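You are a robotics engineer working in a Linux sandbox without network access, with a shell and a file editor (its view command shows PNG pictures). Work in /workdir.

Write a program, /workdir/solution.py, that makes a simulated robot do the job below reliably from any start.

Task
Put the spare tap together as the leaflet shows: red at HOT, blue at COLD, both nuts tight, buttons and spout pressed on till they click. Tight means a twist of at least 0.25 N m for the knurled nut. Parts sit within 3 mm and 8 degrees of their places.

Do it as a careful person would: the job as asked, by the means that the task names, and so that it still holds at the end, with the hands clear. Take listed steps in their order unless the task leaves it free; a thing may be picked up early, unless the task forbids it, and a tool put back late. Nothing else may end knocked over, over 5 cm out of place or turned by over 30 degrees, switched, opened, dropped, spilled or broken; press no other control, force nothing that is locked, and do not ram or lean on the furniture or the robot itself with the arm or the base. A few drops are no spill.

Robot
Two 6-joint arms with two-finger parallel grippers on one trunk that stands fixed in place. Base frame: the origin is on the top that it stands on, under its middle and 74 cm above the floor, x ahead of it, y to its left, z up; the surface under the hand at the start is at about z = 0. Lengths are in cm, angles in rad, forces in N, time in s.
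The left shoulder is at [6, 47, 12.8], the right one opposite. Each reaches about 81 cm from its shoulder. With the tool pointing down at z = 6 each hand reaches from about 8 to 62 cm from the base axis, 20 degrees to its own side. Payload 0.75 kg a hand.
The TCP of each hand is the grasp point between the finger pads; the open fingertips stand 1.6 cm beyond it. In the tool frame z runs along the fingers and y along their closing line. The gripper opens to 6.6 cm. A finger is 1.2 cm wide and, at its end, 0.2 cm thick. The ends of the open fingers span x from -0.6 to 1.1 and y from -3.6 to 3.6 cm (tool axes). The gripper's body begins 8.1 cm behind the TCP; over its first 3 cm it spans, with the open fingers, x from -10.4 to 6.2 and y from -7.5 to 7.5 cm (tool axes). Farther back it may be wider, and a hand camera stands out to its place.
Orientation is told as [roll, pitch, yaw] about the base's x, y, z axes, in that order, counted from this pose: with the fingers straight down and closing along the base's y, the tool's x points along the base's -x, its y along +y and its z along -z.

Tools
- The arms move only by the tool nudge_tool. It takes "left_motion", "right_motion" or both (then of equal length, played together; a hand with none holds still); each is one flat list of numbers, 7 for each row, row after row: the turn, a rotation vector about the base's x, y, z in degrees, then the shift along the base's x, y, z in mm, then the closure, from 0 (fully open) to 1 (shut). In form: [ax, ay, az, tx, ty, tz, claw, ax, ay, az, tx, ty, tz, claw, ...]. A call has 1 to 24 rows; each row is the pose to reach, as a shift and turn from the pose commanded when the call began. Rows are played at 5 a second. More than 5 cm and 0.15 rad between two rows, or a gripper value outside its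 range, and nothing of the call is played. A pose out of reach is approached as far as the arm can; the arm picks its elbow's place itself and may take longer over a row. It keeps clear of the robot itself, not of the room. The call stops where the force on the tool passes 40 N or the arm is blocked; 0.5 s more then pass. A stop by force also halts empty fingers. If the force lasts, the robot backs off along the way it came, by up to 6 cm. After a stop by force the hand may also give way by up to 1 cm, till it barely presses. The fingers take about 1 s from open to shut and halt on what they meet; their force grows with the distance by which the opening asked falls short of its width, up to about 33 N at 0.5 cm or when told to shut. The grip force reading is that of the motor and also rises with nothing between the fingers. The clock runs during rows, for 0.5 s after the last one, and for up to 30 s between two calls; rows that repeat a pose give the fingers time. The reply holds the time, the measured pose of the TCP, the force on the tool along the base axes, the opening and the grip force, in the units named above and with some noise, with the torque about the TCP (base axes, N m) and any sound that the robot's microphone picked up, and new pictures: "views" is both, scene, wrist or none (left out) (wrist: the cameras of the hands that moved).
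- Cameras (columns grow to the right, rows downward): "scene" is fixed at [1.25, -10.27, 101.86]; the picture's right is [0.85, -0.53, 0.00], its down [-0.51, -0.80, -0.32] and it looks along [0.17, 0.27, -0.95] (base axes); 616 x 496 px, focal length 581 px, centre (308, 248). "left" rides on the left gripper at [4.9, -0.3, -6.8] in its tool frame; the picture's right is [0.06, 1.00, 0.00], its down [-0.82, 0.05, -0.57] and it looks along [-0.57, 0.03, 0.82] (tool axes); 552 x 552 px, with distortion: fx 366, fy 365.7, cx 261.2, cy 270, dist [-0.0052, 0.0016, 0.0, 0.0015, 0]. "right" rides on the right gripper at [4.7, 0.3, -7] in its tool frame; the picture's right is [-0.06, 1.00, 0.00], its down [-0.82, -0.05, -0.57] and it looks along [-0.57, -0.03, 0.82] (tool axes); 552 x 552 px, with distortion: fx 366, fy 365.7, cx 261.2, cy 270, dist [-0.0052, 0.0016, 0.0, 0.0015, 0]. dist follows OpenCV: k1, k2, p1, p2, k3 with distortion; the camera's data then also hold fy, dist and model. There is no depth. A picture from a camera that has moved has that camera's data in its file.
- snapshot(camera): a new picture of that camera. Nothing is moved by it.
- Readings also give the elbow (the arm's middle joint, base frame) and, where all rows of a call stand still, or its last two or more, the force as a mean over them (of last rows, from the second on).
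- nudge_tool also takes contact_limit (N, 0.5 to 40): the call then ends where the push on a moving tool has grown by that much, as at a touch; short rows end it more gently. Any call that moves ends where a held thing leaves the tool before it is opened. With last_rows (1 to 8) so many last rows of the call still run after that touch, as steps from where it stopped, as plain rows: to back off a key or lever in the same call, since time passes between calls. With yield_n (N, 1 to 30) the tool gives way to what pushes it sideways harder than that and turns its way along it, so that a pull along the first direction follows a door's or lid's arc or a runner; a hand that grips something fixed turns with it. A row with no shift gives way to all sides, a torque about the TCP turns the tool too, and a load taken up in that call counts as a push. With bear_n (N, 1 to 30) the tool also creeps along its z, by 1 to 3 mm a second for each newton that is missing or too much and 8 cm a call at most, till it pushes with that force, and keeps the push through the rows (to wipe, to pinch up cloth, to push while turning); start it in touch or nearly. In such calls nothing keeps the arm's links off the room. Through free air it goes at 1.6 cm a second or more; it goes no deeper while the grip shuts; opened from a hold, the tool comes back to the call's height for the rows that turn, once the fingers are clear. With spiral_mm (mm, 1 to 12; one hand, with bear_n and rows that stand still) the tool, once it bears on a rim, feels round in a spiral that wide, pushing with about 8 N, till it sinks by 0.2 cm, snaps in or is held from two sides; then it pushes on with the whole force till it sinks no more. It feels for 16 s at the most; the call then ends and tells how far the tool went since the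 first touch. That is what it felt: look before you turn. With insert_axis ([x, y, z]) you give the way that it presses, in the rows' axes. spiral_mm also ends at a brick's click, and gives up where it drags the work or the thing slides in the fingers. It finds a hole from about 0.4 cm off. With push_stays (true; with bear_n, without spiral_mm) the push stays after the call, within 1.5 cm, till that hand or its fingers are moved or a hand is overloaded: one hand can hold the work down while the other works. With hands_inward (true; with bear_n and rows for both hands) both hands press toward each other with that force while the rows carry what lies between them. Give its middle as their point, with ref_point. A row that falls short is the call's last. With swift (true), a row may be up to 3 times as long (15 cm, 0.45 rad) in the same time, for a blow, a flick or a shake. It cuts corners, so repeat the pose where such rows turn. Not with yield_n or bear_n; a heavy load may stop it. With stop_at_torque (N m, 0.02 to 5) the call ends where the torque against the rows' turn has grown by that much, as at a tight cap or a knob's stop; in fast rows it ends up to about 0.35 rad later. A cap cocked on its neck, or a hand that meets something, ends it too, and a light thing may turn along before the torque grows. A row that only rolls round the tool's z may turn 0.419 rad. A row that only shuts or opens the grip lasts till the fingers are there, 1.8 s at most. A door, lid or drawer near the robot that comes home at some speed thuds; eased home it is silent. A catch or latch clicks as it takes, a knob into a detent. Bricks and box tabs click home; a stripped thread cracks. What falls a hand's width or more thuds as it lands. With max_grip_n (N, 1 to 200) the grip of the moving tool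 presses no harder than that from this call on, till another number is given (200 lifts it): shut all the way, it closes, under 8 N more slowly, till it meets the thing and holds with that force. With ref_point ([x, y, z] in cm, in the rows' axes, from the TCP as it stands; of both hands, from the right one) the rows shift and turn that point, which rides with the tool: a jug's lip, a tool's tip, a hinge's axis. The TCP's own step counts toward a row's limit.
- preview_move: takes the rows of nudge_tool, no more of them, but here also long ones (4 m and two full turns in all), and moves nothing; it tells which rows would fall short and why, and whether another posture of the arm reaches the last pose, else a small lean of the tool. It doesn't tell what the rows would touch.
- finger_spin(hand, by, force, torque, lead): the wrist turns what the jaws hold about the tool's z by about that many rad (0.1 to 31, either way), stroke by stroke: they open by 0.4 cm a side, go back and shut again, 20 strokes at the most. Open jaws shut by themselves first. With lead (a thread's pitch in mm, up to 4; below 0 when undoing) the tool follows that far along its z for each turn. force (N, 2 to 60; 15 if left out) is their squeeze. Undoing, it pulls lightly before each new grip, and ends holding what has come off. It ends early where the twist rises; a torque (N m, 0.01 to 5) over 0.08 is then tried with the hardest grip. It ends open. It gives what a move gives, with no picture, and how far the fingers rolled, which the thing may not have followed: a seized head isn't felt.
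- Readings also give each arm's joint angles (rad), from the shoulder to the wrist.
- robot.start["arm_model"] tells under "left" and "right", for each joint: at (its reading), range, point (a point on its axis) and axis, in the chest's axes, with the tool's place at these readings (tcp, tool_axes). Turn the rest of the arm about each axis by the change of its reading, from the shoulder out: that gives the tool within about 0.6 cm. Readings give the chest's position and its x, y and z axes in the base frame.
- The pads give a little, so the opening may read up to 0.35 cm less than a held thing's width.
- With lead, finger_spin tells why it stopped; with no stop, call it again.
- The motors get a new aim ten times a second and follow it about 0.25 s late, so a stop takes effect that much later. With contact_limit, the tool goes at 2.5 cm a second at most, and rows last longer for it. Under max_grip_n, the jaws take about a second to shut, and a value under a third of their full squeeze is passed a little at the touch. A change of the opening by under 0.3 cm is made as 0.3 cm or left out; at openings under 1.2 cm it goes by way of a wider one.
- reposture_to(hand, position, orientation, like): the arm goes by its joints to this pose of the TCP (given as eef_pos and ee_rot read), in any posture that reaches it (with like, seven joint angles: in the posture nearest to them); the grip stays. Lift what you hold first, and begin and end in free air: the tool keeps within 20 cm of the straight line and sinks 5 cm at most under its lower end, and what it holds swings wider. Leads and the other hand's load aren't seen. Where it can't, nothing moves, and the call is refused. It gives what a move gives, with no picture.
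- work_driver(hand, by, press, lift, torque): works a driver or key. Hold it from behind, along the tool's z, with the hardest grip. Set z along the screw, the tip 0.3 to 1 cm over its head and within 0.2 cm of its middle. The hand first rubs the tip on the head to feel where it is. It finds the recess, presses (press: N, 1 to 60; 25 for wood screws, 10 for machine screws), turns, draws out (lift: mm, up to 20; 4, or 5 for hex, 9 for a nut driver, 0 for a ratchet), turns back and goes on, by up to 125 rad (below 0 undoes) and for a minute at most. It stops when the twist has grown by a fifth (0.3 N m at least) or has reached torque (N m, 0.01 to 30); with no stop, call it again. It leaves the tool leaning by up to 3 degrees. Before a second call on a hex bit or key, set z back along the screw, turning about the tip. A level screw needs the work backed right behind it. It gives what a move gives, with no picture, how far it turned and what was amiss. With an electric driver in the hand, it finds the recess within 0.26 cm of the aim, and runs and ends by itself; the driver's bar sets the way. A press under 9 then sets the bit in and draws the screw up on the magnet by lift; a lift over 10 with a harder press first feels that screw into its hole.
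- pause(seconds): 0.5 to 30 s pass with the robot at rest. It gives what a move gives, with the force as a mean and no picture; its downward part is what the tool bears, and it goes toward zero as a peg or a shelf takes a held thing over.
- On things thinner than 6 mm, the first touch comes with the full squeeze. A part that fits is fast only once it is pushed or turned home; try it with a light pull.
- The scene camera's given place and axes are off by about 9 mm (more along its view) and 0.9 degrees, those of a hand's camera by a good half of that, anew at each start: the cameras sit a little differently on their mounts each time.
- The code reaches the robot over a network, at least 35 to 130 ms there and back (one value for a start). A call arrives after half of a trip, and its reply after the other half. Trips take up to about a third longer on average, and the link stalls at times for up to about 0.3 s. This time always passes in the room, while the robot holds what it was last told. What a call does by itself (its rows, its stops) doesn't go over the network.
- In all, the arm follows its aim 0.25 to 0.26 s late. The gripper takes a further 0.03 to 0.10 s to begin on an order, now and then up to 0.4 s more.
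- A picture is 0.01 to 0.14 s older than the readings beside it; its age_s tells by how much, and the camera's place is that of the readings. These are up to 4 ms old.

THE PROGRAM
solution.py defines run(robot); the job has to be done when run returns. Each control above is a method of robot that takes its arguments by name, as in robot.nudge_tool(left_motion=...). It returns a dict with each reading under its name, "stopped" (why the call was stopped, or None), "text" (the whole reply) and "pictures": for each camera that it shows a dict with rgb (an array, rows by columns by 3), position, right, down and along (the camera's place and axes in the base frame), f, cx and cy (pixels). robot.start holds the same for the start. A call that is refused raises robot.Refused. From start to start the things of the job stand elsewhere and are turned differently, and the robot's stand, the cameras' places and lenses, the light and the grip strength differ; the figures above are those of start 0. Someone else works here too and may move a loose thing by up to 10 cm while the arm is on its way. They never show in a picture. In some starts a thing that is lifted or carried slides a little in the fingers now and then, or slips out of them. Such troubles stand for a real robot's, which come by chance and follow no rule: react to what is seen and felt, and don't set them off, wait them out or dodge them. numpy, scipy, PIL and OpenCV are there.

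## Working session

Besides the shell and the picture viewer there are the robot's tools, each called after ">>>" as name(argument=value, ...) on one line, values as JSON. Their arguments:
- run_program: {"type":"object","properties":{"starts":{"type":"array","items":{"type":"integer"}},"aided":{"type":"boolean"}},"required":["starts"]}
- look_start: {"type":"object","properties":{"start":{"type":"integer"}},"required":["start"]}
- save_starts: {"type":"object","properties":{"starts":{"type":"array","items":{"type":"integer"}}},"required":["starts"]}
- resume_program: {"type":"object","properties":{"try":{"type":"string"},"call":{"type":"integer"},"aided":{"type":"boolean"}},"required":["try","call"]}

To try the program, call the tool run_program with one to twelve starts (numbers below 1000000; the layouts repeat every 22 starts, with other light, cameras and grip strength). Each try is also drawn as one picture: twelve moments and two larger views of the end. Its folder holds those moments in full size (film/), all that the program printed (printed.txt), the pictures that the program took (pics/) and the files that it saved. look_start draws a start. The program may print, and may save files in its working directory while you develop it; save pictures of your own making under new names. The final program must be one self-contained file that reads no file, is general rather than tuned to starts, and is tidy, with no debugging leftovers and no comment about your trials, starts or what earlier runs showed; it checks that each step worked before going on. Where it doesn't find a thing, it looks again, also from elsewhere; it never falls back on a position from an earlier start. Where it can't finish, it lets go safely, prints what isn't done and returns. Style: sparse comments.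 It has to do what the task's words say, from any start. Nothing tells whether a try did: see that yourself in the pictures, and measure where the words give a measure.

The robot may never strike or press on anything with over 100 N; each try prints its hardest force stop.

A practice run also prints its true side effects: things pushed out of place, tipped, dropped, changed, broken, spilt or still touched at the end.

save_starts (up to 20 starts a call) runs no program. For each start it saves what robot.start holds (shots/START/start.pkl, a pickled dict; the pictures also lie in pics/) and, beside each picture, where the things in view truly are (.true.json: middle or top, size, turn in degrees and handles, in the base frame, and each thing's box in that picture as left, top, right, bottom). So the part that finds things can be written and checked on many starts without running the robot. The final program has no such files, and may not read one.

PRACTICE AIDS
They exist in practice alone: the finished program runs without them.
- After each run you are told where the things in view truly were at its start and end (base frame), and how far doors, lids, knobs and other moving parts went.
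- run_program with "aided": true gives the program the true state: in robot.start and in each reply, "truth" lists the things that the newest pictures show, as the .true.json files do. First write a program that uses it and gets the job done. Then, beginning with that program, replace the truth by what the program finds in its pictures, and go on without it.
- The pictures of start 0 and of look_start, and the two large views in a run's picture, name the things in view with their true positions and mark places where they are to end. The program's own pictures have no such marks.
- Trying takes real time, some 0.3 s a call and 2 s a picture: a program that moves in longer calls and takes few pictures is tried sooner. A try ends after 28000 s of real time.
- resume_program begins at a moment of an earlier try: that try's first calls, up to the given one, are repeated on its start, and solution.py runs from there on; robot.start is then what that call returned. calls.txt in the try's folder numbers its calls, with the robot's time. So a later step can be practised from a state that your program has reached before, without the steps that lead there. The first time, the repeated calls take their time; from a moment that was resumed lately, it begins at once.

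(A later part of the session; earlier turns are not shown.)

View /workdir/runs/047_start770047/an/0212.jpg

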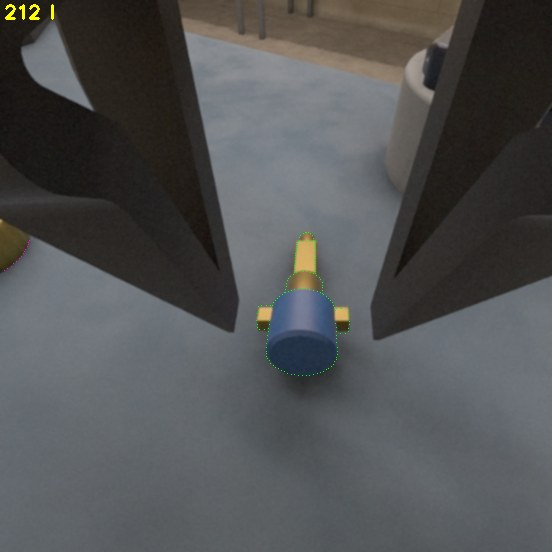

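```bash
cd /workdir; for s in 770051 770057 770061 770125; do echo == $s; grep -v "^~" runs/047_start$s/log.txt | grep -n "DROP\|TROUBLE\|GAVE\|plan \|examined\|fixture\| -> " | tail -22 | cut -c1-200; done
```

```text
== 770051
68: 134 TROUBLE no grip was found for the blue cartridge 
70: 141 examined blue cartridge [37.89  5.65  0.86] yaw -53 tilt 98 merit 6.5 q 0.87 3 ['blue cartridge']
72: 141   -> True True [37.89  5.65  0.82] 98
74: 141 plan blue cartridge [37.89  5.65  0.82] 0 36 cost inf ('left', 0, array([30.72, -9.78,  4.5 ]), 0, True, False)
75: 141 plan blue cartridge [37.89  5.65  0.82] 0 72 cost inf ('left', 0, array([30.72, -9.78,  4.5 ]), 0, True, False)
76: 144 TROUBLE no grip was found for the blue cartridge 
77: 153 examined blue cartridge [37.9   5.65  0.81] yaw -53 tilt 98 merit 6.9 q 0.87 3 ['blue cartridge']
79: 153   -> True True [37.9   5.65  0.82] 98
81: 153 plan blue cartridge [37.9   5.65  0.82] 0 36 cost inf ('left', 0, array([30.72, -9.78,  4.49]), 0, True, False)
82: 153 plan blue cartridge [37.9   5.65  0.82] 0 72 cost inf ('left', 0, array([30.72, -9.78,  4.49]), 0, True, False)
83: 156 TROUBLE no grip was found for the blue cartridge 
84: 165 examined blue cartridge [37.92  5.65  0.84] yaw -53 tilt 98 merit 7.7 q 0.90 3 ['blue cartridge']
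86: 165   -> True True [37.92  5.65  0.82] 98
88: 165 plan blue cartridge [37.92  5.65  0.82] 0 36 cost inf ('left', 0, array([30.73, -9.78,  4.49]), 0, True, False)
89: 165 plan blue cartridge [37.92  5.65  0.82] 0 72 cost inf ('left', 0, array([30.73, -9.78,  4.49]), 0, True, False)
90: 168 TROUBLE no grip was found for the blue cartridge 
91: 175 examined blue cartridge [37.92  5.66  0.87] yaw -53 tilt 98 merit 6.3 q 0.83 3 ['blue cartridge']
93: 175   -> True True [37.92  5.66  0.82] 98
95: 175 plan blue cartridge [37.92  5.66  0.82] 0 36 cost inf ('left', 0, array([30.74, -9.77,  4.49]), 0, True, False)
96: 175 plan blue cartridge [37.92  5.66  0.82] 0 72 cost inf ('left', 0, array([30.74, -9.77,  4.49]), 0, True, False)
97: 177 TROUBLE no grip was found for the blue cartridge 
98: 177 GAVE UP no grip was found for the blue cartridge
== 770057
2: 5 fixture deck [35.12  4.99] 2.499999999999963 q 0.91 n 199 vague 0.01
3: 7 fixture leaflet [60.84 10.89] 0.0 q 0.53 n 77 vague 0.03
22: 36 plan red cartridge [ 9.32 19.68  3.12] 26 28 cost 0.2 ('left', 0, array([34.54, 15.18,  4.49]), 0, True, False)
33: 67 plan blue cartridge [25.49 -1.84  3.14] 54 46 cost 0.2 ('right', 0, array([34.5 , -4.82,  4.49]), 0, True, False)
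36: 84 DROP blue cartridge chaos [28.17  4.9   8.66]
37: 87 TROUBLE chaos 
43: 165 TROUBLE the blue cartridge was not found 
46: 246 TROUBLE the blue cartridge was not found 
47: 320 TROUBLE the blue cartridge was not found 
51: 389 TROUBLE the blue cartridge was not found 
56: 462 TROUBLE the blue cartridge was not found 
59: 535 TROUBLE the blue cartridge was not found 
61: 615 TROUBLE the blue cartridge was not found 
62: 615 GAVE UP the blue cartridge was not found
== 770061
214: 765 TROUBLE no grip was found for the cover 
215: 772 examined cover [19.16 41.49  2.62] yaw -87 tilt 90 merit 33.1 q 0.94 3 ['cover']
217: 772   -> True True [19.16 41.49  2.6 ] 90
219: 772 plan cover [19.16 41.49  2.6 ] 0 28 cost inf ('left', 0, array([ 35.18, -14.81,   3.98]), 0, True, False)
220: 772 plan cover [19.16 41.49  2.6 ] 0 56 cost inf ('left', 0, array([ 35.18, -14.81,   3.98]), 0, True, False)
221: 775 TROUBLE no grip was found for the cover 
222: 782 examined cover [19.18 41.5   2.64] yaw -88 tilt 90 merit 35.8 q 0.95 3 ['cover']
224: 782   -> True True [19.18 41.5   2.6 ] 90
226: 782 plan cover [19.18 41.5   2.6 ] 0 28 cost inf ('left', 0, array([ 35.18, -14.81,   3.98]), 0, True, False)
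227: 782 plan cover [19.18 41.5   2.6 ] 0 56 cost inf ('left', 0, array([ 35.18, -14.81,   3.98]), 0, True, False)
228: 785 TROUBLE no grip was found for the cover 
229: 792 examined cover [19.18 41.5   2.67] yaw -87 tilt 90 merit 34.5 q 0.93 3 ['cover']
231: 792   -> True True [19.18 41.5   2.6 ] 90
233: 792 plan cover [19.18 41.5   2.6 ] 0 28 cost inf ('left', 0, array([ 35.18, -14.81,   3.98]), 0, True, False)
234: 792 plan cover [19.18 41.5   2.6 ] 0 56 cost inf ('left', 0, array([ 35.18, -14.81,   3.98]), 0, True, False)
235: 795 TROUBLE no grip was found for the cover 
236: 802 examined cover [19.18 41.49  2.66] yaw -88 tilt 90 merit 34.6 q 0.94 3 ['cover']
238: 802   -> True True [19.18 41.49  2.6 ] 90
240: 802 plan cover [19.18 41.49  2.6 ] 0 28 cost inf ('left', 0, array([ 35.18, -14.81,   3.98]), 0, True, False)
241: 802 plan cover [19.18 41.49  2.6 ] 0 56 cost inf ('left', 0, array([ 35.18, -14.81,   3.98]), 0, True, False)
242: 805 TROUBLE no grip was found for the cover 
243: 805 GAVE UP no grip was found for the cover
== 770125
145: 475 TROUBLE no grip was found for the cover 
146: 481 examined cover [51.47 11.25  1.64] yaw 63 tilt 180 merit 33.2 q 0.91 3 ['cover']
148: 481   -> True True [51.47 11.25  1.65] 180
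150: 481 plan cover [51.47 11.25  1.65] 4 28 cost inf ('left', 0, array([39.99, 15.48,  3.97]), 0, True, False)
151: 481 plan cover [51.47 11.25  1.65] 8 56 cost inf ('left', 0, array([39.99, 15.48,  3.97]), 0, True, False)
152: 483 TROUBLE no grip was found for the cover 
153: 489 examined cover [51.47 11.26  1.65] yaw 156 tilt 180 merit 33.9 q 0.92 3 ['cover']
155: 489   -> True True [51.47 11.26  1.65] 180
157: 489 plan cover [51.47 11.26  1.65] 4 28 cost inf ('left', 0, array([39.99, 15.48,  3.97]), 0, True, False)
158: 489 plan cover [51.47 11.26  1.65] 8 56 cost inf ('left', 0, array([39.99, 15.48,  3.97]), 0, True, False)
159: 492 TROUBLE no grip was found for the cover 
160: 499 examined cover [51.48 11.26  1.65] yaw -60 tilt 180 merit 32.8 q 0.91 3 ['cover']
162: 499   -> True True [51.48 11.26  1.65] 180
164: 499 plan cover [51.48 11.26  1.65] 4 28 cost inf ('left', 0, array([39.99, 15.48,  3.97]), 0, True, False)
165: 499 plan cover [51.48 11.26  1.65] 8 56 cost inf ('left', 0, array([39.99, 15.48,  3.97]), 0, True, False)
166: 501 TROUBLE no grip was found for the cover 
167: 507 examined cover [51.46 11.27  1.65] yaw -93 tilt 179 merit 33.4 q 0.91 3 ['cover']
169: 507   -> True True [51.46 11.27  1.65] 180
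171: 507 plan cover [51.46 11.27  1.65] 4 28 cost inf ('left', 0, array([39.99, 15.48,  3.97]), 0, True, False)
172: 507 plan cover [51.46 11.27  1.65] 8 56 cost inf ('left', 0, array([39.99, 15.48,  3.97]), 0, True, False)
173: 509 TROUBLE no grip was found for the cover 
174: 509 GAVE UP no grip was found for the cover
```

```bash
cd /workdir; for b in 036 037 038 039 040 042 046; do echo "$b: $(ls -d runs/${b}_start* | wc -l) runs; slipped-out runs: $(grep -l 'slipped out' runs/${b}_start*/printed.txt | wc -l); events: $(cat runs/${b}_start*/printed.txt | grep -c 'slipped out')"; done; cat runs/0{36,37,38,39,40,42,46}_start*/printed.txt | grep "Trying" | sort | uniq -c | sort -rn; ls -t dev/t*.py | head -3; cat dev/t39.py; cat dev/hooks.py
```

```text
036: 12 runs; slipped-out runs: 0; events: 0
037: 12 runs; slipped-out runs: 0; events: 0
038: 12 runs; slipped-out runs: 0; events: 0
039: 12 runs; slipped-out runs: 0; events: 0
040: 12 runs; slipped-out runs: 0; events: 0
042: 6 runs; slipped-out runs: 0; events: 0
046: 12 runs; slipped-out runs: 0; events: 0
     18 Trying again because the spout stand was not gripped.
     12 Trying again because no grip was found for the cartridge stand.
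      7 Trying again because no grip was found for the cover.
      6 Trying again because the cover is not where it was.
      4 Trying again because the nut is not where it was.
      4 Trying again because the handle is not where it was.
      3 Trying again because the spout is not where it was.
      2 Trying again because the red cartridge is not where it was.
      2 Trying again because the blue cartridge is not where it was.
      2 Trying again because the arm stopped in row 9 (right hand): the held thing left the tool.
      2 Trying again because the arm stopped in row 6 (left hand): the held thing left the tool.
      2 Trying again because the arm stopped in row 3 (left hand): the held thing left the tool.
      1 Trying again because the spout was not gripped.
      1 Trying again because the spout has moved in the fingers.
      1 Trying again because the red button was not gripped.
      1 Trying again because the red button is not where it was.
      1 Trying again because the fingers did not get round the blue button.
      1 Trying again because the blue button is not where it was.
      1 Trying again because the arm was stopped (stopped in row 7 (right hand): the held thing left the tool; the commanded pose is now the measured one).
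      1 Trying again because the arm was stopped (stopped in row 7 (left hand): the held thing left the tool; the commanded pose is now the measured one).
      1 Trying again because the arm was stopped (stopped in row 3 (right hand): the held thing left the tool; the commanded pose is now the measured one).
      1 Trying again because the arm stopped in row 8 (right hand): the held thing left the tool.
      1 Trying again because the arm stopped in row 7 (left hand): the held thing left the tool.
      1 Trying again because the arm stopped in row 3 (right hand): the held thing left the tool.
      1 Trying again because the arm stopped in row 2 (right hand): the held thing left the tool.
      1 Trying again because the arm stopped in row 16 (right hand): the held thing left the tool.
      1 Trying again because no clear way was found.
dev/t39.py
dev/t38.py
dev/t37.py
exec(open('/workdir/dev/ck.py').read())
import time
for r,c,kind in (('033_start17',140,RED_CARTRIDGE),('033_start28',724,BLUE_BUTTON)):
    job=load(cks(r)[-1]); s=states(r)[c]
    for t in job.world.things:
        o=[s['camera']@T for n,T,_,_ in s['things'] if n==t.kind.name and t.parent is None]
        if o and t.kind.loose: t.local=min(o,key=lambda O:distance(O,t.local))
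    th=job.loose(kind)[0]; th.askew=True; print(th.middle(),tilt(th.pose()))
    for cr in (False,True):
        t0=time.time(); pl=Planner(job,th).plan(job.home_of(kind,-1),False,cr)
        print(pl and (pl[0].hand,pl[1].lean,pl[1].width,pl[1].opening,round(tilt(pl[2]))),round(time.time()-t0))

import time as _time, pickle as _pickle, os as _os
np.set_printoptions(linewidth=250, suppress=True, precision=2)
_LOG = open("log.txt", "w"); _ST = open("states.pkl", "wb"); _N = [0, 0]
def note(*a, level=1):
    print("" if level == 1 else "~", "%d" % _N[0], *a, file=_LOG, flush=True)
def show(world, view, arm):
    im = np.ascontiguousarray((255 * (np.clip(view.rgb[..., ::-1], 0, 255) / 255.) ** .7).astype("uint8"))
    bodies = world.bodies(arm)
    for k, (m, T) in enumerate(bodies):
        if view.inside(view.project(apply(T, m.corners)), -20).any():
            o = Outline(view, m, T, bodies[:k] + bodies[k + 1:], 1)
            for p in o.uv: im[int(round(p[1])), int(round(p[0]))] = (0, 255, 0) if world.things[k].seen_in is view else (255, 0, 255)
    _pickle.dump(dict(call=_N[0], hand=arm.hand, gap=arm.gap, mount=arm.mount, balance=arm.balance, camera=arm.camera(), truth=arm.reply.get("truth"), things=[(t.kind.name, T, t.seen_in is view, type(t.parent).__name__) for t, (m, T) in zip(world.things, bodies)]), _ST); _ST.flush()
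    im = im[::-1, ::-1].copy(); cv2.putText(im, "%d %s" % (_N[0], arm.hand[0]), (4, 18), 0, .6, (0, 255, 255), 2)
    _os.makedirs("an", exist_ok=True); cv2.imwrite("an/%04d.jpg" % _N[0], im, [1, 88])
class Recorder:
    def __init__(self, robot):
        self.r, self.start, self.Refused = robot, robot.start, robot.Refused
        self.f = open("calls.pkl", "wb"); self.dump("start", {}, robot.start)
    def dump(self, name, kw, o):
        o = dict(o); o["pictures"] = {k: {a: b for a, b in p.items() if a != "rgb"} for k, p in o.get("pictures", {}).items()}
        _pickle.dump((name, kw, o), self.f); self.f.flush()
    def __getattr__(self, name):
        def call(**kw):
            _N[0] += 1
            try: o = getattr(self.r, name)(**kw)
            except self.Refused as e: note("REFUSED", name, e); raise
            self.dump(name, kw, o)
            extra = [l for l in o["text"].split("\n") if not l.startswith(("t:", "left_", "right_", "chest ", "stops so far", "left joints allow", "right joints allow"))]
            if extra and name != "snapshot": note("TEXT", name, extra)
            return o
        return call
class _P(_pickle.Pickler):
    def persistent_id(self, o):
        if isinstance(o, Recorder): return ("robot",)
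        if isinstance(o, Kind): return ("kind", o.name)
        if isinstance(o, Model): return ("model", next(k.name for k in _kinds() if k.model is o))
        if isinstance(o, View) and o is not self.keep: return ("none",)
class _U(_pickle.Unpickler):
    def persistent_load(self, p):
        if p[0] == "robot": return self.robot
        if p[0] == "none": return None
        k = next(k for k in _kinds() if k.name == p[1]); return k if p[0] == "kind" else k.model
    def find_class(self, m, n):
        return globals()[n] if n in globals() and not m.startswith(("numpy", "builtins", "scipy", "copyreg")) else super().find_class(m, n)
def _kinds(): return [v for v in globals().values() if isinstance(v, Kind)]
def checkpoint(job, tag):
    import sys, types
    name = Kind.__module__
    if name not in sys.modules or not hasattr(sys.modules[name], "Kind"):
        sys.modules.setdefault(name, types.ModuleType(name)).__dict__.update({k: v for k, v in globals().items() if isinstance(v, type)})
    replies = [a.reply for a in job.arms]; view = job.last_view
    for a in job.arms: a.reply = {k: v for k, v in a.reply.items() if k != "pictures"}
    import copy
    job.last_view = copy.copy(view); job.last_view.rgb = job.last_view.maps = job.last_view.looks = None
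    _os.makedirs("ck", exist_ok=True)
    with open("ck/%d.pkl" % _N[0], "wb") as f:
        p = _P(f); p.keep = job.last_view; p.dump((job, tag, _N[0]))
    job.last_view = view
    for a, r in zip(job.arms, replies): a.reply = r
    note("CHECKPOINT", tag)
def restore(robot):
    if robot.start["t"] < 1: return None, None
    with open(open("/workdir/dev/CK").read().strip(), "rb") as f:
        u = _U(f); u.robot = robot; job, tag, _N[0] = u.load()
    return job, tag
def truth(reply, *names):
    return [(t["name"], t["centre"], t["yaw"], t["tilt"]) for t in reply.get("truth", []) if any(n in t["name"] for n in names)]
def heading(T):
    return np.degrees(np.arctan2(T[1, 0] - T[0, 1], T[0, 0] + T[1, 1]))
```

```bash
cd /workdir; cat dev/src/g_motion.py
```

```text
# ------------------------------------------------------------------ motion

def gaze(point, away, yaw, pitch):
    """Tool pose from which the hand's camera sees a point clear of the fingers."""
    R = rot(EZ * rad(yaw)) @ rot(-EY * rad(pitch)) @ DOWN
    return pose(point - R @ (np.array([4.8, 0, -6.9]) + away * np.array([-0.25, 0, 0.97])), R)


def backed(T, by):
    return T @ pose((0, 0, -by))


class Mover:
    """Moves the arms among the things, one at a time, and looks around."""

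    def __init__(self, robot):
        kalman = Filter()
        self.robot, self.world = robot, World(kalman)
        self.arms = [Arm(robot, hand, kalman) for hand in ("left", "right")]
        self.parked = set()
        self.random = np.random.default_rng(0)
        self.deck = self.last_view = None
        self.hot_on_left = 0.0

    def cloud(self, arm):
        points = hand_points(arm.gap)
        return points if arm.held is None else np.vstack([points, apply(arm.held.local, arm.held.model.skin)])

    def room(self, arm, q, cloud, obstacles):
        T, joints, _ = arm.chain.frames(q)
        forearm = np.linspace(joints[2], joints[3], 6)[3:] - 4 * EZ
        points = np.vstack([apply(arm.pose(q), cloud), forearm])
        return min(points[:, 2].min(), clearance(points, obstacles), arm.own_room(T))

    def stations(self, arm, ends):
        """Joint angles that a route may pass through: above its ends, and anywhere high over the table."""
        chain, poses = arm.chain, []
        for T in ends:
            inward = unit((chain.shoulder - T[:3, 3]) * [1, 1, 0])
            poses += [shifted(T, rise * EZ + back * inward) for rise in (3, 6, 10, 15, 22) for back in (0, 8)]
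        for _ in range(30):
            T = blend(*ends, self.random.uniform())
            poses.append(shifted(T, self.random.uniform((-10, -15, 0), (25, 15, 25))))
        curls = [arm.curled(0.15, curl) for curl in (0, 0.15, 0.3, 0.45) if arm.toil(arm.q) > 0.9]
        return [arm.home] + curls + [arm.solve(T) for T in poses if arm.slack(T) > 0]

    def route(self, arm, goal):
        """Joint waypoints of the shortest way found to a goal that keeps clear of everything."""
        cloud, obstacles = self.cloud(arm), self.world.obstacles()
        ends = [(arm.pose(q), self.room(arm, q, cloud, obstacles)) for q in (arm.q, goal)]
        nodes = np.array([arm.q, goal, *self.stations(arm, [T for T, _ in ends])])

        def clear(a, b, leeway):
            strength = arm.STRENGTH + 0.06 * (leeway + (b[1] > a[1] - 0.01))
            for q in self.random.permutation(arm.steps(a, b, 1.8)):
                wanted = min([2.2] + [room - 0.25 + 0.3 * distance(arm.pose(q), T) for T, room in ends])
                if self.room(arm, q, cloud, obstacles) < wanted - leeway or arm.toil(q) > strength:
                    return False
            return True

        for leeway in (0, 0.9):
            length, checked = norm((nodes[:, None] - nodes) * [45, 45, 30, 10, 12, 8], axis=2) + 4, set()
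            for _ in range(400):
                total, onward = dijkstra(length, indices=1, return_predecessors=True)
                if total[0] == np.inf:
                    break
                path = [0]
                while path[-1] != 1:
                    path.append(onward[path[-1]])
                for a, b in set(zip(path, path[1:])) - checked:
                    if not clear(nodes[a], nodes[b], leeway):
                        length[a, b] = length[b, a] = 0
                        break
                    checked.add((a, b))
                else:
                    note(arm.hand, "route", path, "leeway", leeway, _, ends[1][0][:3, 3], level=1 if leeway else 2)  #D
                    return list(nodes[path[1:]])
        raise Trouble("no clear way was found")

    def go(self, arm, goal):
        if not arm.synced and self.room(arm, arm.q, self.cloud(arm), self.world.obstacles()) > 2.0:
            arm.sync()
        arm.follow(self.route(arm, goal), 3.0 if arm.held else 4.2)
        if not arm.synced and self.room(arm, arm.q, self.cloud(arm), self.world.obstacles()) > 2.0:
            arm.sync()

    def park(self, arm):
        if arm not in self.parked:
            self.go(arm, arm.home)
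            self.parked.add(arm)

    def travel(self, arm, T):
        self.park(self.other(arm))
        self.parked.discard(arm)
        self.go(arm, arm.solve(T))

    def other(self, arm):
        return self.arms[arm is self.arms[0]]

    def look(self, arm, discover=True):
        self.last_view = self.world.look(arm, discover)
        return self.last_view

    def can_stand(self, arm, T, obstacles):
        return arm.slack(T) > 0.03 and self.room(arm, arm.solve(T), OPEN_HAND, obstacles) > 2.5

    def look_at(self, point, away=24, arm=None, yaw=None, pitch=0, discover=True):
        """Take a picture of a place, from as near to the wished side as can be reached."""
        point, obstacles, options = np.asarray(point, float), self.world.obstacles(), []
        for a in [arm] if arm else self.arms:
            reach = (point - a.chain.shoulder)[:2]
            wished = np.degrees(np.arctan2(reach[1], reach[0])) if yaw is None else yaw
            for dy, dp, dd in itertools.product(range(-150, 181, 30), (0, 12, -12, 24, 36), (0, 7)):
                cost = norm(reach) + 10 * (a in self.parked) + 0.15 * abs(dy) + 0.6 * abs(dp) + dd
                options.append((cost, a, (point, away + dd, wished + dy, pitch + dp)))
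        for _, a, where in sorted(options, key=lambda o: o[0]):
            T = gaze(*where)
            eye = apply(T, (4.8, 0, -6.9))
            sight = np.linspace(eye, point + 3 * unit(eye - point), 20)
            if self.can_stand(a, T, obstacles) and clearance(sight, [o for o in obstacles if o[0].radius > 12]) > 0.8:
                if a.held is None and a.claw > 0:
                    a.set_gap(FULL_GAP)
                self.travel(a, T)
                return self.look(a, discover)
        return None

    def read_labels(self, arm, view):
        """Gather evidence on which end of the deck bears the red HOT label and which the blue COLD one."""
        T = inv(arm.camera()) @ self.deck.pose()
        for side in (1, -1) if inv(T)[0, 3] < -8 else ():
            uv = view.project(apply(T, block((-4.5, -1.5, 2.7), (-4.5, 1.5, 3.6), 0.3) + side * SEAT_SPACING * EY))
            clear = view.inside(uv) & (view.sample(view.blocked, uv) < 0.01)
            self.hot_on_left += side * np.mean(clear * view.sample(view.looks[RED] - view.looks[BLUE], uv))

    def find_deck(self):
        """Find the deck and the leaflet, and let each arm learn its errors from a few sights of the deck."""
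        world = self.world
        for arm in self.arms:
            side = arm.chain.side
            for x, y, yaw in [(35, 3, 0), (38, 8, -25), (32, -5, -50), (42, 0, -10), (27, 5, -20)]:
                if self.deck is None:
                    view = self.look_at((x, y * side, 4), 40, arm, yaw * side, 10, False)
                    if view:
                        world.discover_fixture(view, arm, DECK, range(26, 48, 6), range(-12, 13, 6))
                        self.deck = next(iter(world.find(DECK)), None)
            if self.deck is None:
                continue
            for y, yaw, pitch in [(0, -10, 25), (12, -20, 25), (-8, -35, 30), (18, 0, 25)]:
                if not world.find(LEAFLET):
                    x = self.deck.pose()[0, 3]
                    view = self.look_at((x + 12, y * side, 0), 46, arm, yaw * side, pitch, False)
                    if view:
                        world.discover_fixture(view, arm, LEAFLET, x + np.arange(18, 34, 5), range(-24, 29, 7))
            for y, away, yaw, pitch in [(2, 34, 0, 10), (5, 27, -90, 0), (7, 25, 40, -5), (0, 25, -45, 20)]:
                view = self.look_at(apply(self.deck.pose(), (0, y * side, DECK_TOP)), away, arm, yaw * side, pitch, False)
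                if view:
                    self.read_labels(arm, view)
        note("labels %.2f" % self.hot_on_left)  #D
        if self.deck is None:
            raise Trouble("the deck was not found")

    def sweep_poses(self):
        poses, obstacles = [], self.world.obstacles()
        for arm in self.arms:
            for x, y, yaw, pitch in itertools.product(range(4, 64, 11), (-4, 10, 25, 40), (0, -90, 90, 180), (-10, 12)):
                T = gaze(np.array([x, y * arm.chain.side, 0.0]) + self.random.uniform(-3, 3, 3), 36, yaw, pitch)
                if self.can_stand(arm, T, obstacles):
                    poses.append((arm, T, self.world.in_sight(self.last_view, T @ arm.mount)))
        return poses

    def search(self, found, pictures=30):
        """Look over the table until found() holds: first where something is unclear, then where nothing was seen."""
        world, poses, visited = self.world, None, []
        for _ in range(pictures):
            if found():
                return True
            doubts = [p for p in world.doubts if sum(norm((p - v)[:2]) < 4 for v in visited) < 1 + (not world.unseen.any())]
            known = [t.middle() for t in world.things if t.kind in ON_TABLE and t.nearest < 30]
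            world.doubts = doubts = [p for p in doubts if all(norm((p - k)[:2]) > 2.5 for k in known)]
            with suppress(Trouble):
                if doubts and (len(visited) < 2 or world.unseen.mean() < 0.3):
                    visited.append(doubts[-1])
                    self.look_at(doubts[-1] * [1, 1, 0], 30, yaw=self.random.uniform(-180, 180) if len(visited) > 4 else None)
                    continue
                poses = poses or self.sweep_poses()
                arm, T, sight = max(poses, key=lambda p: (p[2] & world.unseen).sum() * (0.6 if p[0] in self.parked else 1))
                if not (sight & world.unseen).any():
                    world.unseen[:], poses = True, None
                    continue
                world.unseen &= ~sight
                self.travel(arm, T)
                self.look(arm)
        return found()

    def examine(self, kind, spot):
        """Look at a place from three sides, to see whether a part of this kind lies there and how."""
        patches = []
        for yaw in self.random.uniform(-60, 60) + np.array([-120, 0, 120]):
            with suppress(Trouble):
                if self.look_at(spot, 12 + 2 * kind.model.radius, yaw=yaw, pitch=20, discover=False):
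                    near = [p for p in self.world.patches if p.could_be(kind) and norm((p.spot - spot)[:2]) < kind.size + 2]
                    patches += near[:1]
                    spot = crossing(patches, [patch.centre for patch in patches]) if patches else spot
        if len(patches) > 1:
            self.world.recognise(kind, patches)

    def find_fallen(self, kind):
        """Account for all parts of a kind of which one has been dropped and may lie anywhere, any way up."""
        world, examined = self.world, []

        def complete():
            return sum(not thing.fresh for thing in world.find(kind)) >= kind.count

        def found():
            leads = [t.middle() for t in world.find(kind) if t.fresh] + [p.spot for p in world.patches if p.could_be(kind)]
            for spot in leads:
                if not complete() and sum(norm((spot - p)[:2]) < 3 for p in examined) < 2:
                    examined.append(spot)
                    self.examine(kind, spot)
            return complete()

        if not self.search(found):
            raise Trouble("the " + kind.name + " was not found")
```

```bash
cd /workdir; cat dev/ck.py; cat dev/ed.py; cat dev/build.py; ls runs/047_start770125/ck runs/047_start770051/ck; cat dev/src/e_arm.py | sed -n 1,332p
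```

```text
import sys,os,runpy,types,pickle,glob
os.makedirs('/tmp/ckw',exist_ok=True); os.chdir('/tmp/ckw')
M=types.ModuleType('solution'); sys.modules['solution']=M; exec(open('/workdir/solution.py').read(),M.__dict__); globals().update({k:v for k,v in M.__dict__.items() if not k.startswith('__')})
def load(p):
    with open(p,'rb') as f:
        u=_U(f); u.robot=None; return u.load()[0]
def cks(r): return sorted(glob.glob(f'/workdir/runs/{r}/ck/*.pkl'),key=lambda p:int(os.path.basename(p)[:-4]))
import json
def states(r):
    f=open(f'/workdir/runs/{r}/states.pkl','rb'); out=[]
    while True:
        try: out.append(pickle.load(f))
        except EOFError: break
    pics=[p for p in sorted(glob.glob(f'/workdir/runs/{r}/pics/*.png'),key=lambda p:int(os.path.basename(p).split('_')[0])) if not os.path.basename(p).startswith('000')]
    for s,p in zip(out[::-1],pics[::-1]): s['pic']=p; assert s['hand'] in p
    return {s['call']:s for s in out}
KIND={k.name:k for k in _kinds()}
def view_of(s):
    p=json.load(open(s['pic'][:-3]+'json')); p['rgb']=cv2.imread(s['pic'])[...,::-1]; v=View(p,s['balance'])
    v.blocked=v.mask(finger_model(s['gap']),inv(s['mount']),3).astype(np.float32); return v
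def draw(v,items,text=''):
    im=np.ascontiguousarray((255*(np.clip(v.rgb[...,::-1],0,255)/255.)**.7).astype('uint8'))
    for m,T,c in items:
        for p in Outline(v,m,T,(),1).uv: cv2.circle(im,(int(round(p[0])),int(round(p[1]))),1,c,-1)
    im=im[::-1,::-1].copy(); cv2.putText(im,text,(4,18),0,.6,(0,255,255),2); return im
sys.path.insert(0,'/workdir/dev'); from mont import mont
def sub(f,a,b,n=1):
    p='/workdir/dev/src/'+f+'.py'*(not f.endswith('.py')); s=open(p).read(); assert s.count(a)>=1,(f,a); assert n!=1 or s.count(a)==1,(f,a,s.count(a)); open(p,'w').write(s.replace(a,b))
def between(f,a,b,new):
    p='/workdir/dev/src/'+f+'.py'*(not f.endswith('.py')); s=open(p).read(); assert s.count(a)==1,(f,a,s.count(a)); i=s.index(a); j=s.index(b,i+1) if b else len(s); open(p,'w').write(s[:i]+new+s[j:])
import glob,sys,re
final='final' in sys.argv; extra=[a for a in sys.argv[1:] if a.endswith('.py')]
out=''
for f in sorted(glob.glob('/workdir/dev/src/*.py')):
    out+=open(f).read()
    if f.endswith('a_geom.py') and not final: out+=open('/workdir/dev/hooks.py').read()
for e in extra: out+='\n\n'+open(e).read()
if final: out=''.join(l for l in out.splitlines(True) if not l.rstrip().endswith('#D'))
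compile(out,'solution.py','exec'); open('/workdir/solution.py','w').write(out); print(len(out.splitlines()),'lines')
runs/047_start770051/ck:
44.pkl
85.pkl

runs/047_start770125/ck:
150.pkl
197.pkl
302.pkl
417.pkl
44.pkl


class Filter:
    """Extended Kalman filter over the errors of the arms and the poses of the things."""

    def __init__(self):
        self.P, self.nodes = np.zeros((0, 0)), []

    def add(self, node, cov):
        node.slot = np.arange(len(cov)) + len(self.P)
        self.P = block_diag(self.P, cov)
        self.nodes.append(node)

    def remove(self, node):
        self.P = np.delete(np.delete(self.P, node.slot, 0), node.slot, 1)
        self.nodes.remove(node)
        for other in self.nodes:
            other.slot = other.slot - len(node.slot) * (other.slot[0] > node.slot[0])

    def loosen(self, slot, cov, keep=1.0):
        self.P[slot, :] *= keep
        self.P[:, slot] *= keep
        self.P[np.ix_(slot, slot)] += cov

    def rows(self, node, J):
        out = np.zeros((6, len(self.P)))
        out[:, node.slot] = J
        return out

    def correct(self, J, info, gradient):
        PJ = self.P @ J.T
        K = PJ @ np.linalg.inv(np.eye(6) + info @ J @ PJ)
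        step = K @ gradient
        self.P -= K @ info @ PJ.T
        self.P = (self.P + self.P.T) / 2
        for node in self.nodes:
            node.amend(step[node.slot])


# --------------------------------------------------------------------- arm

class Trouble(Exception):
    """A step did not go as planned and may be tried again."""


class Arm:
    """One arm: where its tool truly is, and how to get it somewhere despite the friction in its joints.

    The errors are six joint offsets, the sag of two joints, a shift of the base, a twist of the tool,
    and a small twist that holds only near the present posture.
    """

    DRIFT = spread(0.04, 0.13)
    JITTER = np.array([1.0, 2.0, 1.5, 1.0, 1.3, 1.3]) * 1e-3
    LAG = np.array([[3, 47, 15, 2, 4, 3], [-4, 4, -1, -2, -5, -3]]) * 1e-3  # behind the aim, moving down and up in angle
    GIVE = np.array([0, 0.065, 0.06, 0.25, 0.25, 0.25]) * 1e-3  # rad for each N cm
    STRENGTH = 0.975  # the effort up to which the shoulder still rises

    def __init__(self, robot, hand, kalman):
        self.robot, self.hand, self.kalman = robot, hand, kalman
        self.chain = Chain(robot.start, hand)
        self.error = np.zeros(23)
        kalman.add(self, block_diag(np.diag(np.r_[[0.04] * 6, 0.01, 0.01, [0.35] * 3] ** 2), spread(0.05, 0.3), self.DRIFT))
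        self.lag, self.bias, self.way = self.LAG.copy(), np.zeros(6), np.zeros(6, int)
        self.q = self.mount = self.balance = self.held = None
        self.read(robot.start)
        self.aim, self.synced = self.q, False
        self.claw, self.clicks, self.mount_quality = 0.0, 0, -1.0
        self.home = self.chain.joints(pose((23, 50 * self.chain.side, 26), DOWN))

    def read(self, reply):
        hand = self.hand
        self.reply = reply
        self.told = pose(reply[hand + "_eef_pos"], Rotation.from_euler("xyz", reply[hand + "_ee_rot"]).as_matrix() @ DOWN)
        q = self.chain.joints(self.told)
        if self.q is not None:
            keep = np.exp(-norm((q - self.q) * [4, 4, 3, 2, 2, 1]))
            self.kalman.loosen(self.slot[17:], (1 - keep ** 2) * self.DRIFT, keep)
            self.error[17:] *= keep
        self.q, self.gap = q, reply[hand + "_finger_gap"]
        self.force = np.array(reply.get(hand + "_mean force", reply[hand + "_force"]), float)
        self.twist = reply[hand + "_moment"][2]
        return reply

    def loads(self, q):
        upper, fore = np.sin(q[1] + self.chain.crank), np.sin(q[1] + q[2])
        return 0.6 * (upper + fore), fore

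    def offsets(self, q):
        return self.error[:6] + np.r_[0, self.error[6:8] * self.loads(q), 0, 0, 0]

    def pose(self, q=None):
        q = self.q if q is None else q
        return shifted(self.chain.tool(q + self.offsets(q)), self.error[8:11]) @ twist(self.error[11:17] + self.error[17:])

    def solve(self, T):
        q = self.chain.joints(shifted(T @ inv(twist(self.error[11:17] + self.error[17:])), -self.error[8:11]))
        return q - self.offsets(q - self.error[:6])

    def own_room(self, T):
        """How far the hand keeps from this arm's own turret."""
        points = apply(T, OPEN_HAND) - self.chain.shoulder
        return (norm(points[:, :2], axis=1) + np.maximum(points[:, 2] - 4.2, 0)).min() - 10.5

    def bend(self, q):
        return min(q[2], q[2] + self.offsets(q)[2]) - self.chain.crank

    def slack(self, T):
        """How far the nearest joint stays from its limit, in rad; below 0 where the pose is out of reach."""
        q, chain = self.solve(T), self.chain
        return min((q - chain.low).min() - 0.04, (chain.high - q).min() - 0.04, self.bend(q) - 0.2, q[4] - 0.35,
                   0.06 * (self.own_room(T) - 1.7))

    def eased(self, T):
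        """The pose T, leaning outward about the fingertips as far as it takes to bring it within reach."""
        tip = apply(T, PINCH)
        axis = unit(np.cross(tip - self.chain.shoulder, EZ))
        leaned = (pose(tip) @ turn(axis, lean) @ pose(-tip) @ T for lean in (0, 1.5, 3, 5, 8))
        return next((W for W in leaned if self.slack(W) > 0.03), T)

    def camera(self):
        return self.pose() @ self.mount

    def jacobian(self):
        own, J = adjoint(pose(R=self.pose()[:3, :3].T)), self.chain.jacobian(self.q)
        return self.kalman.rows(self, np.c_[own @ J, own @ J[:, 1:3] * self.loads(self.q), own[:, :3], np.eye(6), np.eye(6)])

    def amend(self, step):
        self.error += step

    def load_scale(self, q):
        return np.array([1, 0.1 + 0.95 * max(self.loads(q)[0], 0.1), 1, 1, 1, 1])

    def burden(self, q, way):
        """How far each joint gives under the spout, the one part that is heavy enough to count."""
        if self.held is None or self.held.kind is not SPOUT:
            return 0.0
        T, points, axes = self.chain.frames(q)
        levers = np.cross(apply(T @ self.held.local, SPOUT_BALANCE) - points, axes)[:, 2]
        return SPOUT_WEIGHT * levers * self.GIVE * (1 - way * [0, 0.4, 0.4, 0, 0, 0])

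    def effort(self, q, held):
        """The load on the shoulder with the spout held so, as a share of what it can lift."""
        T, points, _ = self.chain.frames(q)
        masses = np.array([points[2], points[3], T[:3, 3], apply(T @ held, SPOUT_BALANCE)])
        return norm((masses - points[0])[:, :2], axis=1) @ (0.86, 0.78, 0.3, 0.46) / 112

    def toil(self, q):
        return self.effort(q, self.held.local) if self.held and self.held.kind is SPOUT else 0.0

    def curled(self, rise, curl):
        """Joint angles that raise the tool and draw it in while the shoulder stays."""
        rise = np.clip(self.bend(self.q) - 0.2, 0, rise)
        return np.minimum(self.q - rise * ELBOW + (rise + curl) * WRIST, self.chain.high - 0.04)

    def aim_for(self, q, way):
        """The aim that brings each joint to q when it comes that way, or leaves it at rest where the way is 0."""
        share = (way + 1) / 2
        return q - self.bias - self.burden(q, way) - (self.lag[0] * (1 - share) + self.lag[1] * share) * self.load_scale(q)

    def learn(self, moved):
        """Take in how far these joints truly lag. After a stop it is the aim itself that is in doubt."""
        surplus = moved * (self.aim_for(self.q, self.way) - self.aim)
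        if self.synced:
            self.bias = np.clip(self.bias + 0.45 * surplus, -0.03, 0.03)
            self.lag[(self.way > 0).astype(int), range(6)] += 0.15 * surplus
            self.lag = np.clip(self.lag, self.LAG - 0.006, self.LAG + 0.006)
        else:
            self.aim = self.aim + 0.7 * surplus

    def call(self, control, **arguments):
        try:
            reply = self.read(getattr(self.robot, control)(**arguments))
        except self.robot.Refused:
            raise Trouble("a move was refused")
        heard = " ".join(line for line in reply["text"].splitlines() if "heard" in line)
        self.clicks += ("snap" in heard or "click" in heard) - ("pop" in heard)
        if reply["stopped"] or "out of reach" in reply["text"]:
            self.aim, self.synced = self.q, False
            raise Trouble("the arm " + str(reply["stopped"] or "fell short").split(";")[0])

    def play(self, aims, views="none", **options):
        """Run rows through these joint aims."""
        for first in range(0, len(aims), 24):
            part, origin, rows = aims[first:first + 24], self.chain.tool(self.aim), []
            for aim in part:
                T = self.chain.tool(aim)
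                rows += [*np.degrees(rotvec(T @ inv(origin))), *(10 * (T - origin)[:3, 3]), self.claw]
            self.call("nudge_tool", **{self.hand + "_motion": [float(v) for v in rows]}, views=views, **options)
            self.aim = part[-1]

    def steps(self, a, b, pace):
        poses = [self.chain.tool(a + (b - a) * s) for s in np.linspace(0, 1, 5)]
        rows = 4 * max(max(distance(A, B) / pace, angle(A, B) / 7.5) for A, B in zip(poses, poses[1:]))
        return list(np.linspace(a, b, int(np.ceil(max(rows, 0.1))) + 1)[1:])

    def follow(self, path, pace=3.5, **options):
        """Go through these joint angles, aiming past each by what the friction holds back."""
        aims, q, run = [self.aim], self.q, np.zeros(6)
        pace = min(pace, np.interp(max(map(self.toil, [q, *path])), (0.88, 0.97), (pace, 1.0)))
        self.bias = self.bias * (0.5 if norm(path[-1] - q) > 0.5 else 1)
        for goal in path:
            moving = np.abs(goal - q) > 0.002
            way = np.where(moving, np.sign(goal - q), self.way).astype(int)
            turning, self.way = way != self.way, way
            taken_up = aims[-1] + 0.85 * turning * (self.aim_for(q, way) - aims[-1])
            for aim in [taken_up] * int(turning.any()) + [np.where(moving, self.aim_for(goal, way), aims[-1])]:
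                aims += self.steps(aims[-1], np.clip(aim, self.chain.low + 0.01, self.chain.high - 0.01), pace)
            run = run * ~turning + moving * np.abs(goal - q)
            q = np.where(moving, goal, q)
        self.play(aims[1:] + aims[-1:], **options)
        self.learn(run > 0.015)

    def relax(self, sinking=False):
        """Aim where the joints stand, so that the tool pushes nowhere and, if asked, follows a downward pull freely."""
        self.way, self.bias = np.array([0, sinking, 0, 0, 0, 0], int), np.zeros(6)
        self.play(self.steps(self.aim, self.aim_for(self.q, self.way), 2.0))

    def spin(self, by, torque):
        """Turn the last joint alone, as the stop on torque takes its axis from the first row. True if it meets that torque."""
        aim, self.way[5] = self.aim + by * SPIN, 1
        try:
            self.play(self.steps(self.aim, aim, 2.0) + [aim], stop_at_torque=torque)
        except Trouble:
            if "torque" not in str(self.reply["stopped"]):
                raise
            return True
        return self.twist > torque

    def glide(self, T, pace=2.0, **options):
        """Move the tool along a straight line."""
        start = self.pose()
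        count = int(max(distance(start, T) / 2, angle(start, T) / 7)) + 1
        self.follow([self.solve(blend(start, T, (k + 1) / count)) for k in range(count)], pace, **options)

    def sync(self):
        """Rows count from the commanded pose; this makes it known again. Only for free air."""
        self.way = np.array([0, -1, -1, 0, 0, 0])
        aim = self.aim_for(self.q, self.way)
        T = self.chain.tool(aim)
        self.call("reposture_to", hand=self.hand, position=[float(v) for v in T[:3, 3]],
                  orientation=[float(v) for v in Rotation.from_matrix(T[:3, :3] @ DOWN).as_euler("xyz")],
                  like=self.reply[self.hand + "_joint angles"])
        self.aim, self.synced = aim, True

    def adjust(self, T, point, tolerance):
        """One correction toward T, made with those joints whose sticking does least harm. False if none helps."""
        now = self.pose()
        at = apply(now, point)
        miss = np.r_[apply(T, point) - at, rotvec(T @ inv(now))] / tolerance
        J = self.chain.jacobian(self.q)
        J[:3] += np.cross(J[3:].T, at - now[:3, 3]).T
        J /= tolerance[:, None]
        best, best_step = miss @ miss - 0.5, None
        for used in map(np.array, itertools.product((False, True), repeat=6)):
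            A, step = J[:, used], np.zeros(6)
            step[used] = np.linalg.solve(A.T @ A + 100 * np.eye(used.sum()), A.T @ miss)
            turning = np.sign(step) != self.way
            jitter = used * (self.JITTER + turning * 0.1 * (self.lag[0] - self.lag[1]))
            cost = ((miss - J @ step) ** 2).sum() + 0.5 * ((J * jitter) ** 2).sum()
            if cost < best:
                best, best_step = cost, step
        if best_step is None:
            return False
        before = self.q  #D
        used = best_step != 0
        self.way = way = np.where(used, np.sign(best_step), self.way).astype(int)
        least = np.maximum(0.3 * np.abs(best_step), 0.0007)
        aim = self.aim + used * way * np.maximum((self.aim_for(self.q + best_step, way) - self.aim) * way, least)
        self.play(self.steps(self.aim, aim, 1.0) + [aim])
        note(self.hand, "adjust", miss * tolerance * [10, 10, 10, 57, 57, 57], "want", best_step * 1e3, "got", (self.q - before) * 1e3, "lag", (self.q - self.aim) * 1e3, self.force, level=2)  #D
        self.learn(used)
        return True

    def settle(self, T, point=PINCH, side=0.05, height=0.15, degrees=0.7, tries=6):
        """Bring a point of the tool to where it is at T. Returns how far off it stays."""
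        tolerance, least = np.r_[side, side, height, [rad(degrees)] * 3], np.inf
        for count in range(tries + 5):
            miss = norm(apply(T, point) - apply(self.pose(), point))
            jumped, least = miss > least + 0.1, min(least, miss)
            if count >= tries + 4 * jumped or not self.adjust(T, point, tolerance):
                break
        return miss

    def lower(self, T, push, beyond=0.0, step=0.4):
        """Go down to T and a little beyond, till the push has grown by so much or it clicks."""
        start = self.pose()
        depth, change = start[2, 3] - T[2, 3], self.solve(shifted(T, -beyond * EZ)) - self.q
        moving = np.abs(change) > 0.004
        moving[1] = True
        change[1] = max(change[1], 1e-3)
        resting = self.aim_for(self.q, np.zeros(6))
        free = self.force[2] if self.way[1] > 0 else 5.0
        self.way = (np.sign(change) * moving).astype(int)
        gone, clicks, trim = 0.0, self.clicks, np.zeros(6)
        while gone < depth + beyond - 0.01:
            pushing = self.force[2] - free > 3
            gone = min(gone + (0.25 if pushing else step), depth + beyond)
            goal = shifted(blend(start, T, np.clip(gone / max(depth, 0.01), 0, 1)), -EZ * max(gone - depth, 0))
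            q = self.solve(goal)
            aim = np.where(moving, self.aim_for(q, self.way), resting) + trim
            self.play(self.steps(self.aim, aim, 0.6) + [aim])
            note(self.hand, "lower %.2f of %.2f" % (gone, depth), (self.pose() - T)[:3, 3], "F", self.force, "gap", self.gap, level=2)  #D
            if self.force[2] - free > push or self.clicks > clicks:
                break
            if self.force[2] - free < 3:  # all joints but the shoulder can take the tool off its line
                trim = np.clip(trim + 0.5 * (q - self.q) * [1, 0, 1, 1, 1, 1], -0.012, 0.012)

    def set_gap(self, gap, rows=4, **options):
        self.claw = float(np.clip(1 - gap / FULL_GAP, 0, 1))
        self.play([self.aim] * rows, **options)

    def find_mount(self, view):
        """Work out where the camera truly sits from the outline of the open fingers."""
        told, model = inv(view.told) @ self.told, finger_model(self.gap, -2.5)
        for offset in sorted(itertools.product(np.linspace(-1.2, 1.2, 9), np.linspace(-0.9, 0.9, 7), (-0.7, 0, 0.7)), key=norm):
            found = fit(view, model, told, spread([0.42, 0.3, 0.52], 0.3), reaches=(20, 12, 5, 3), start=told @ pose(offset))
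            if found.quality > self.mount_quality + 0.01:
                self.mount, self.mount_quality = inv(found.T), found.quality
            if self.mount_quality > 0.95:
                break
        note(self.hand, "mount", untwist(told @ self.mount), self.mount_quality)  #D

    def picture(self):
        self.play([self.aim], views="wrist")
        picture = self.reply["pictures"].get(self.hand) or self.robot.snapshot(camera=self.hand)["pictures"][self.hand]
        self.balance = table_colour(picture["rgb"], self.balance)
        view = View(picture, self.balance)
        if self.mount_quality < 0.93 and self.claw == 0:
            self.find_mount(view)
        view.blocked = view.mask(finger_model(self.gap), inv(self.mount), 3).astype(np.float32)
        return view
```

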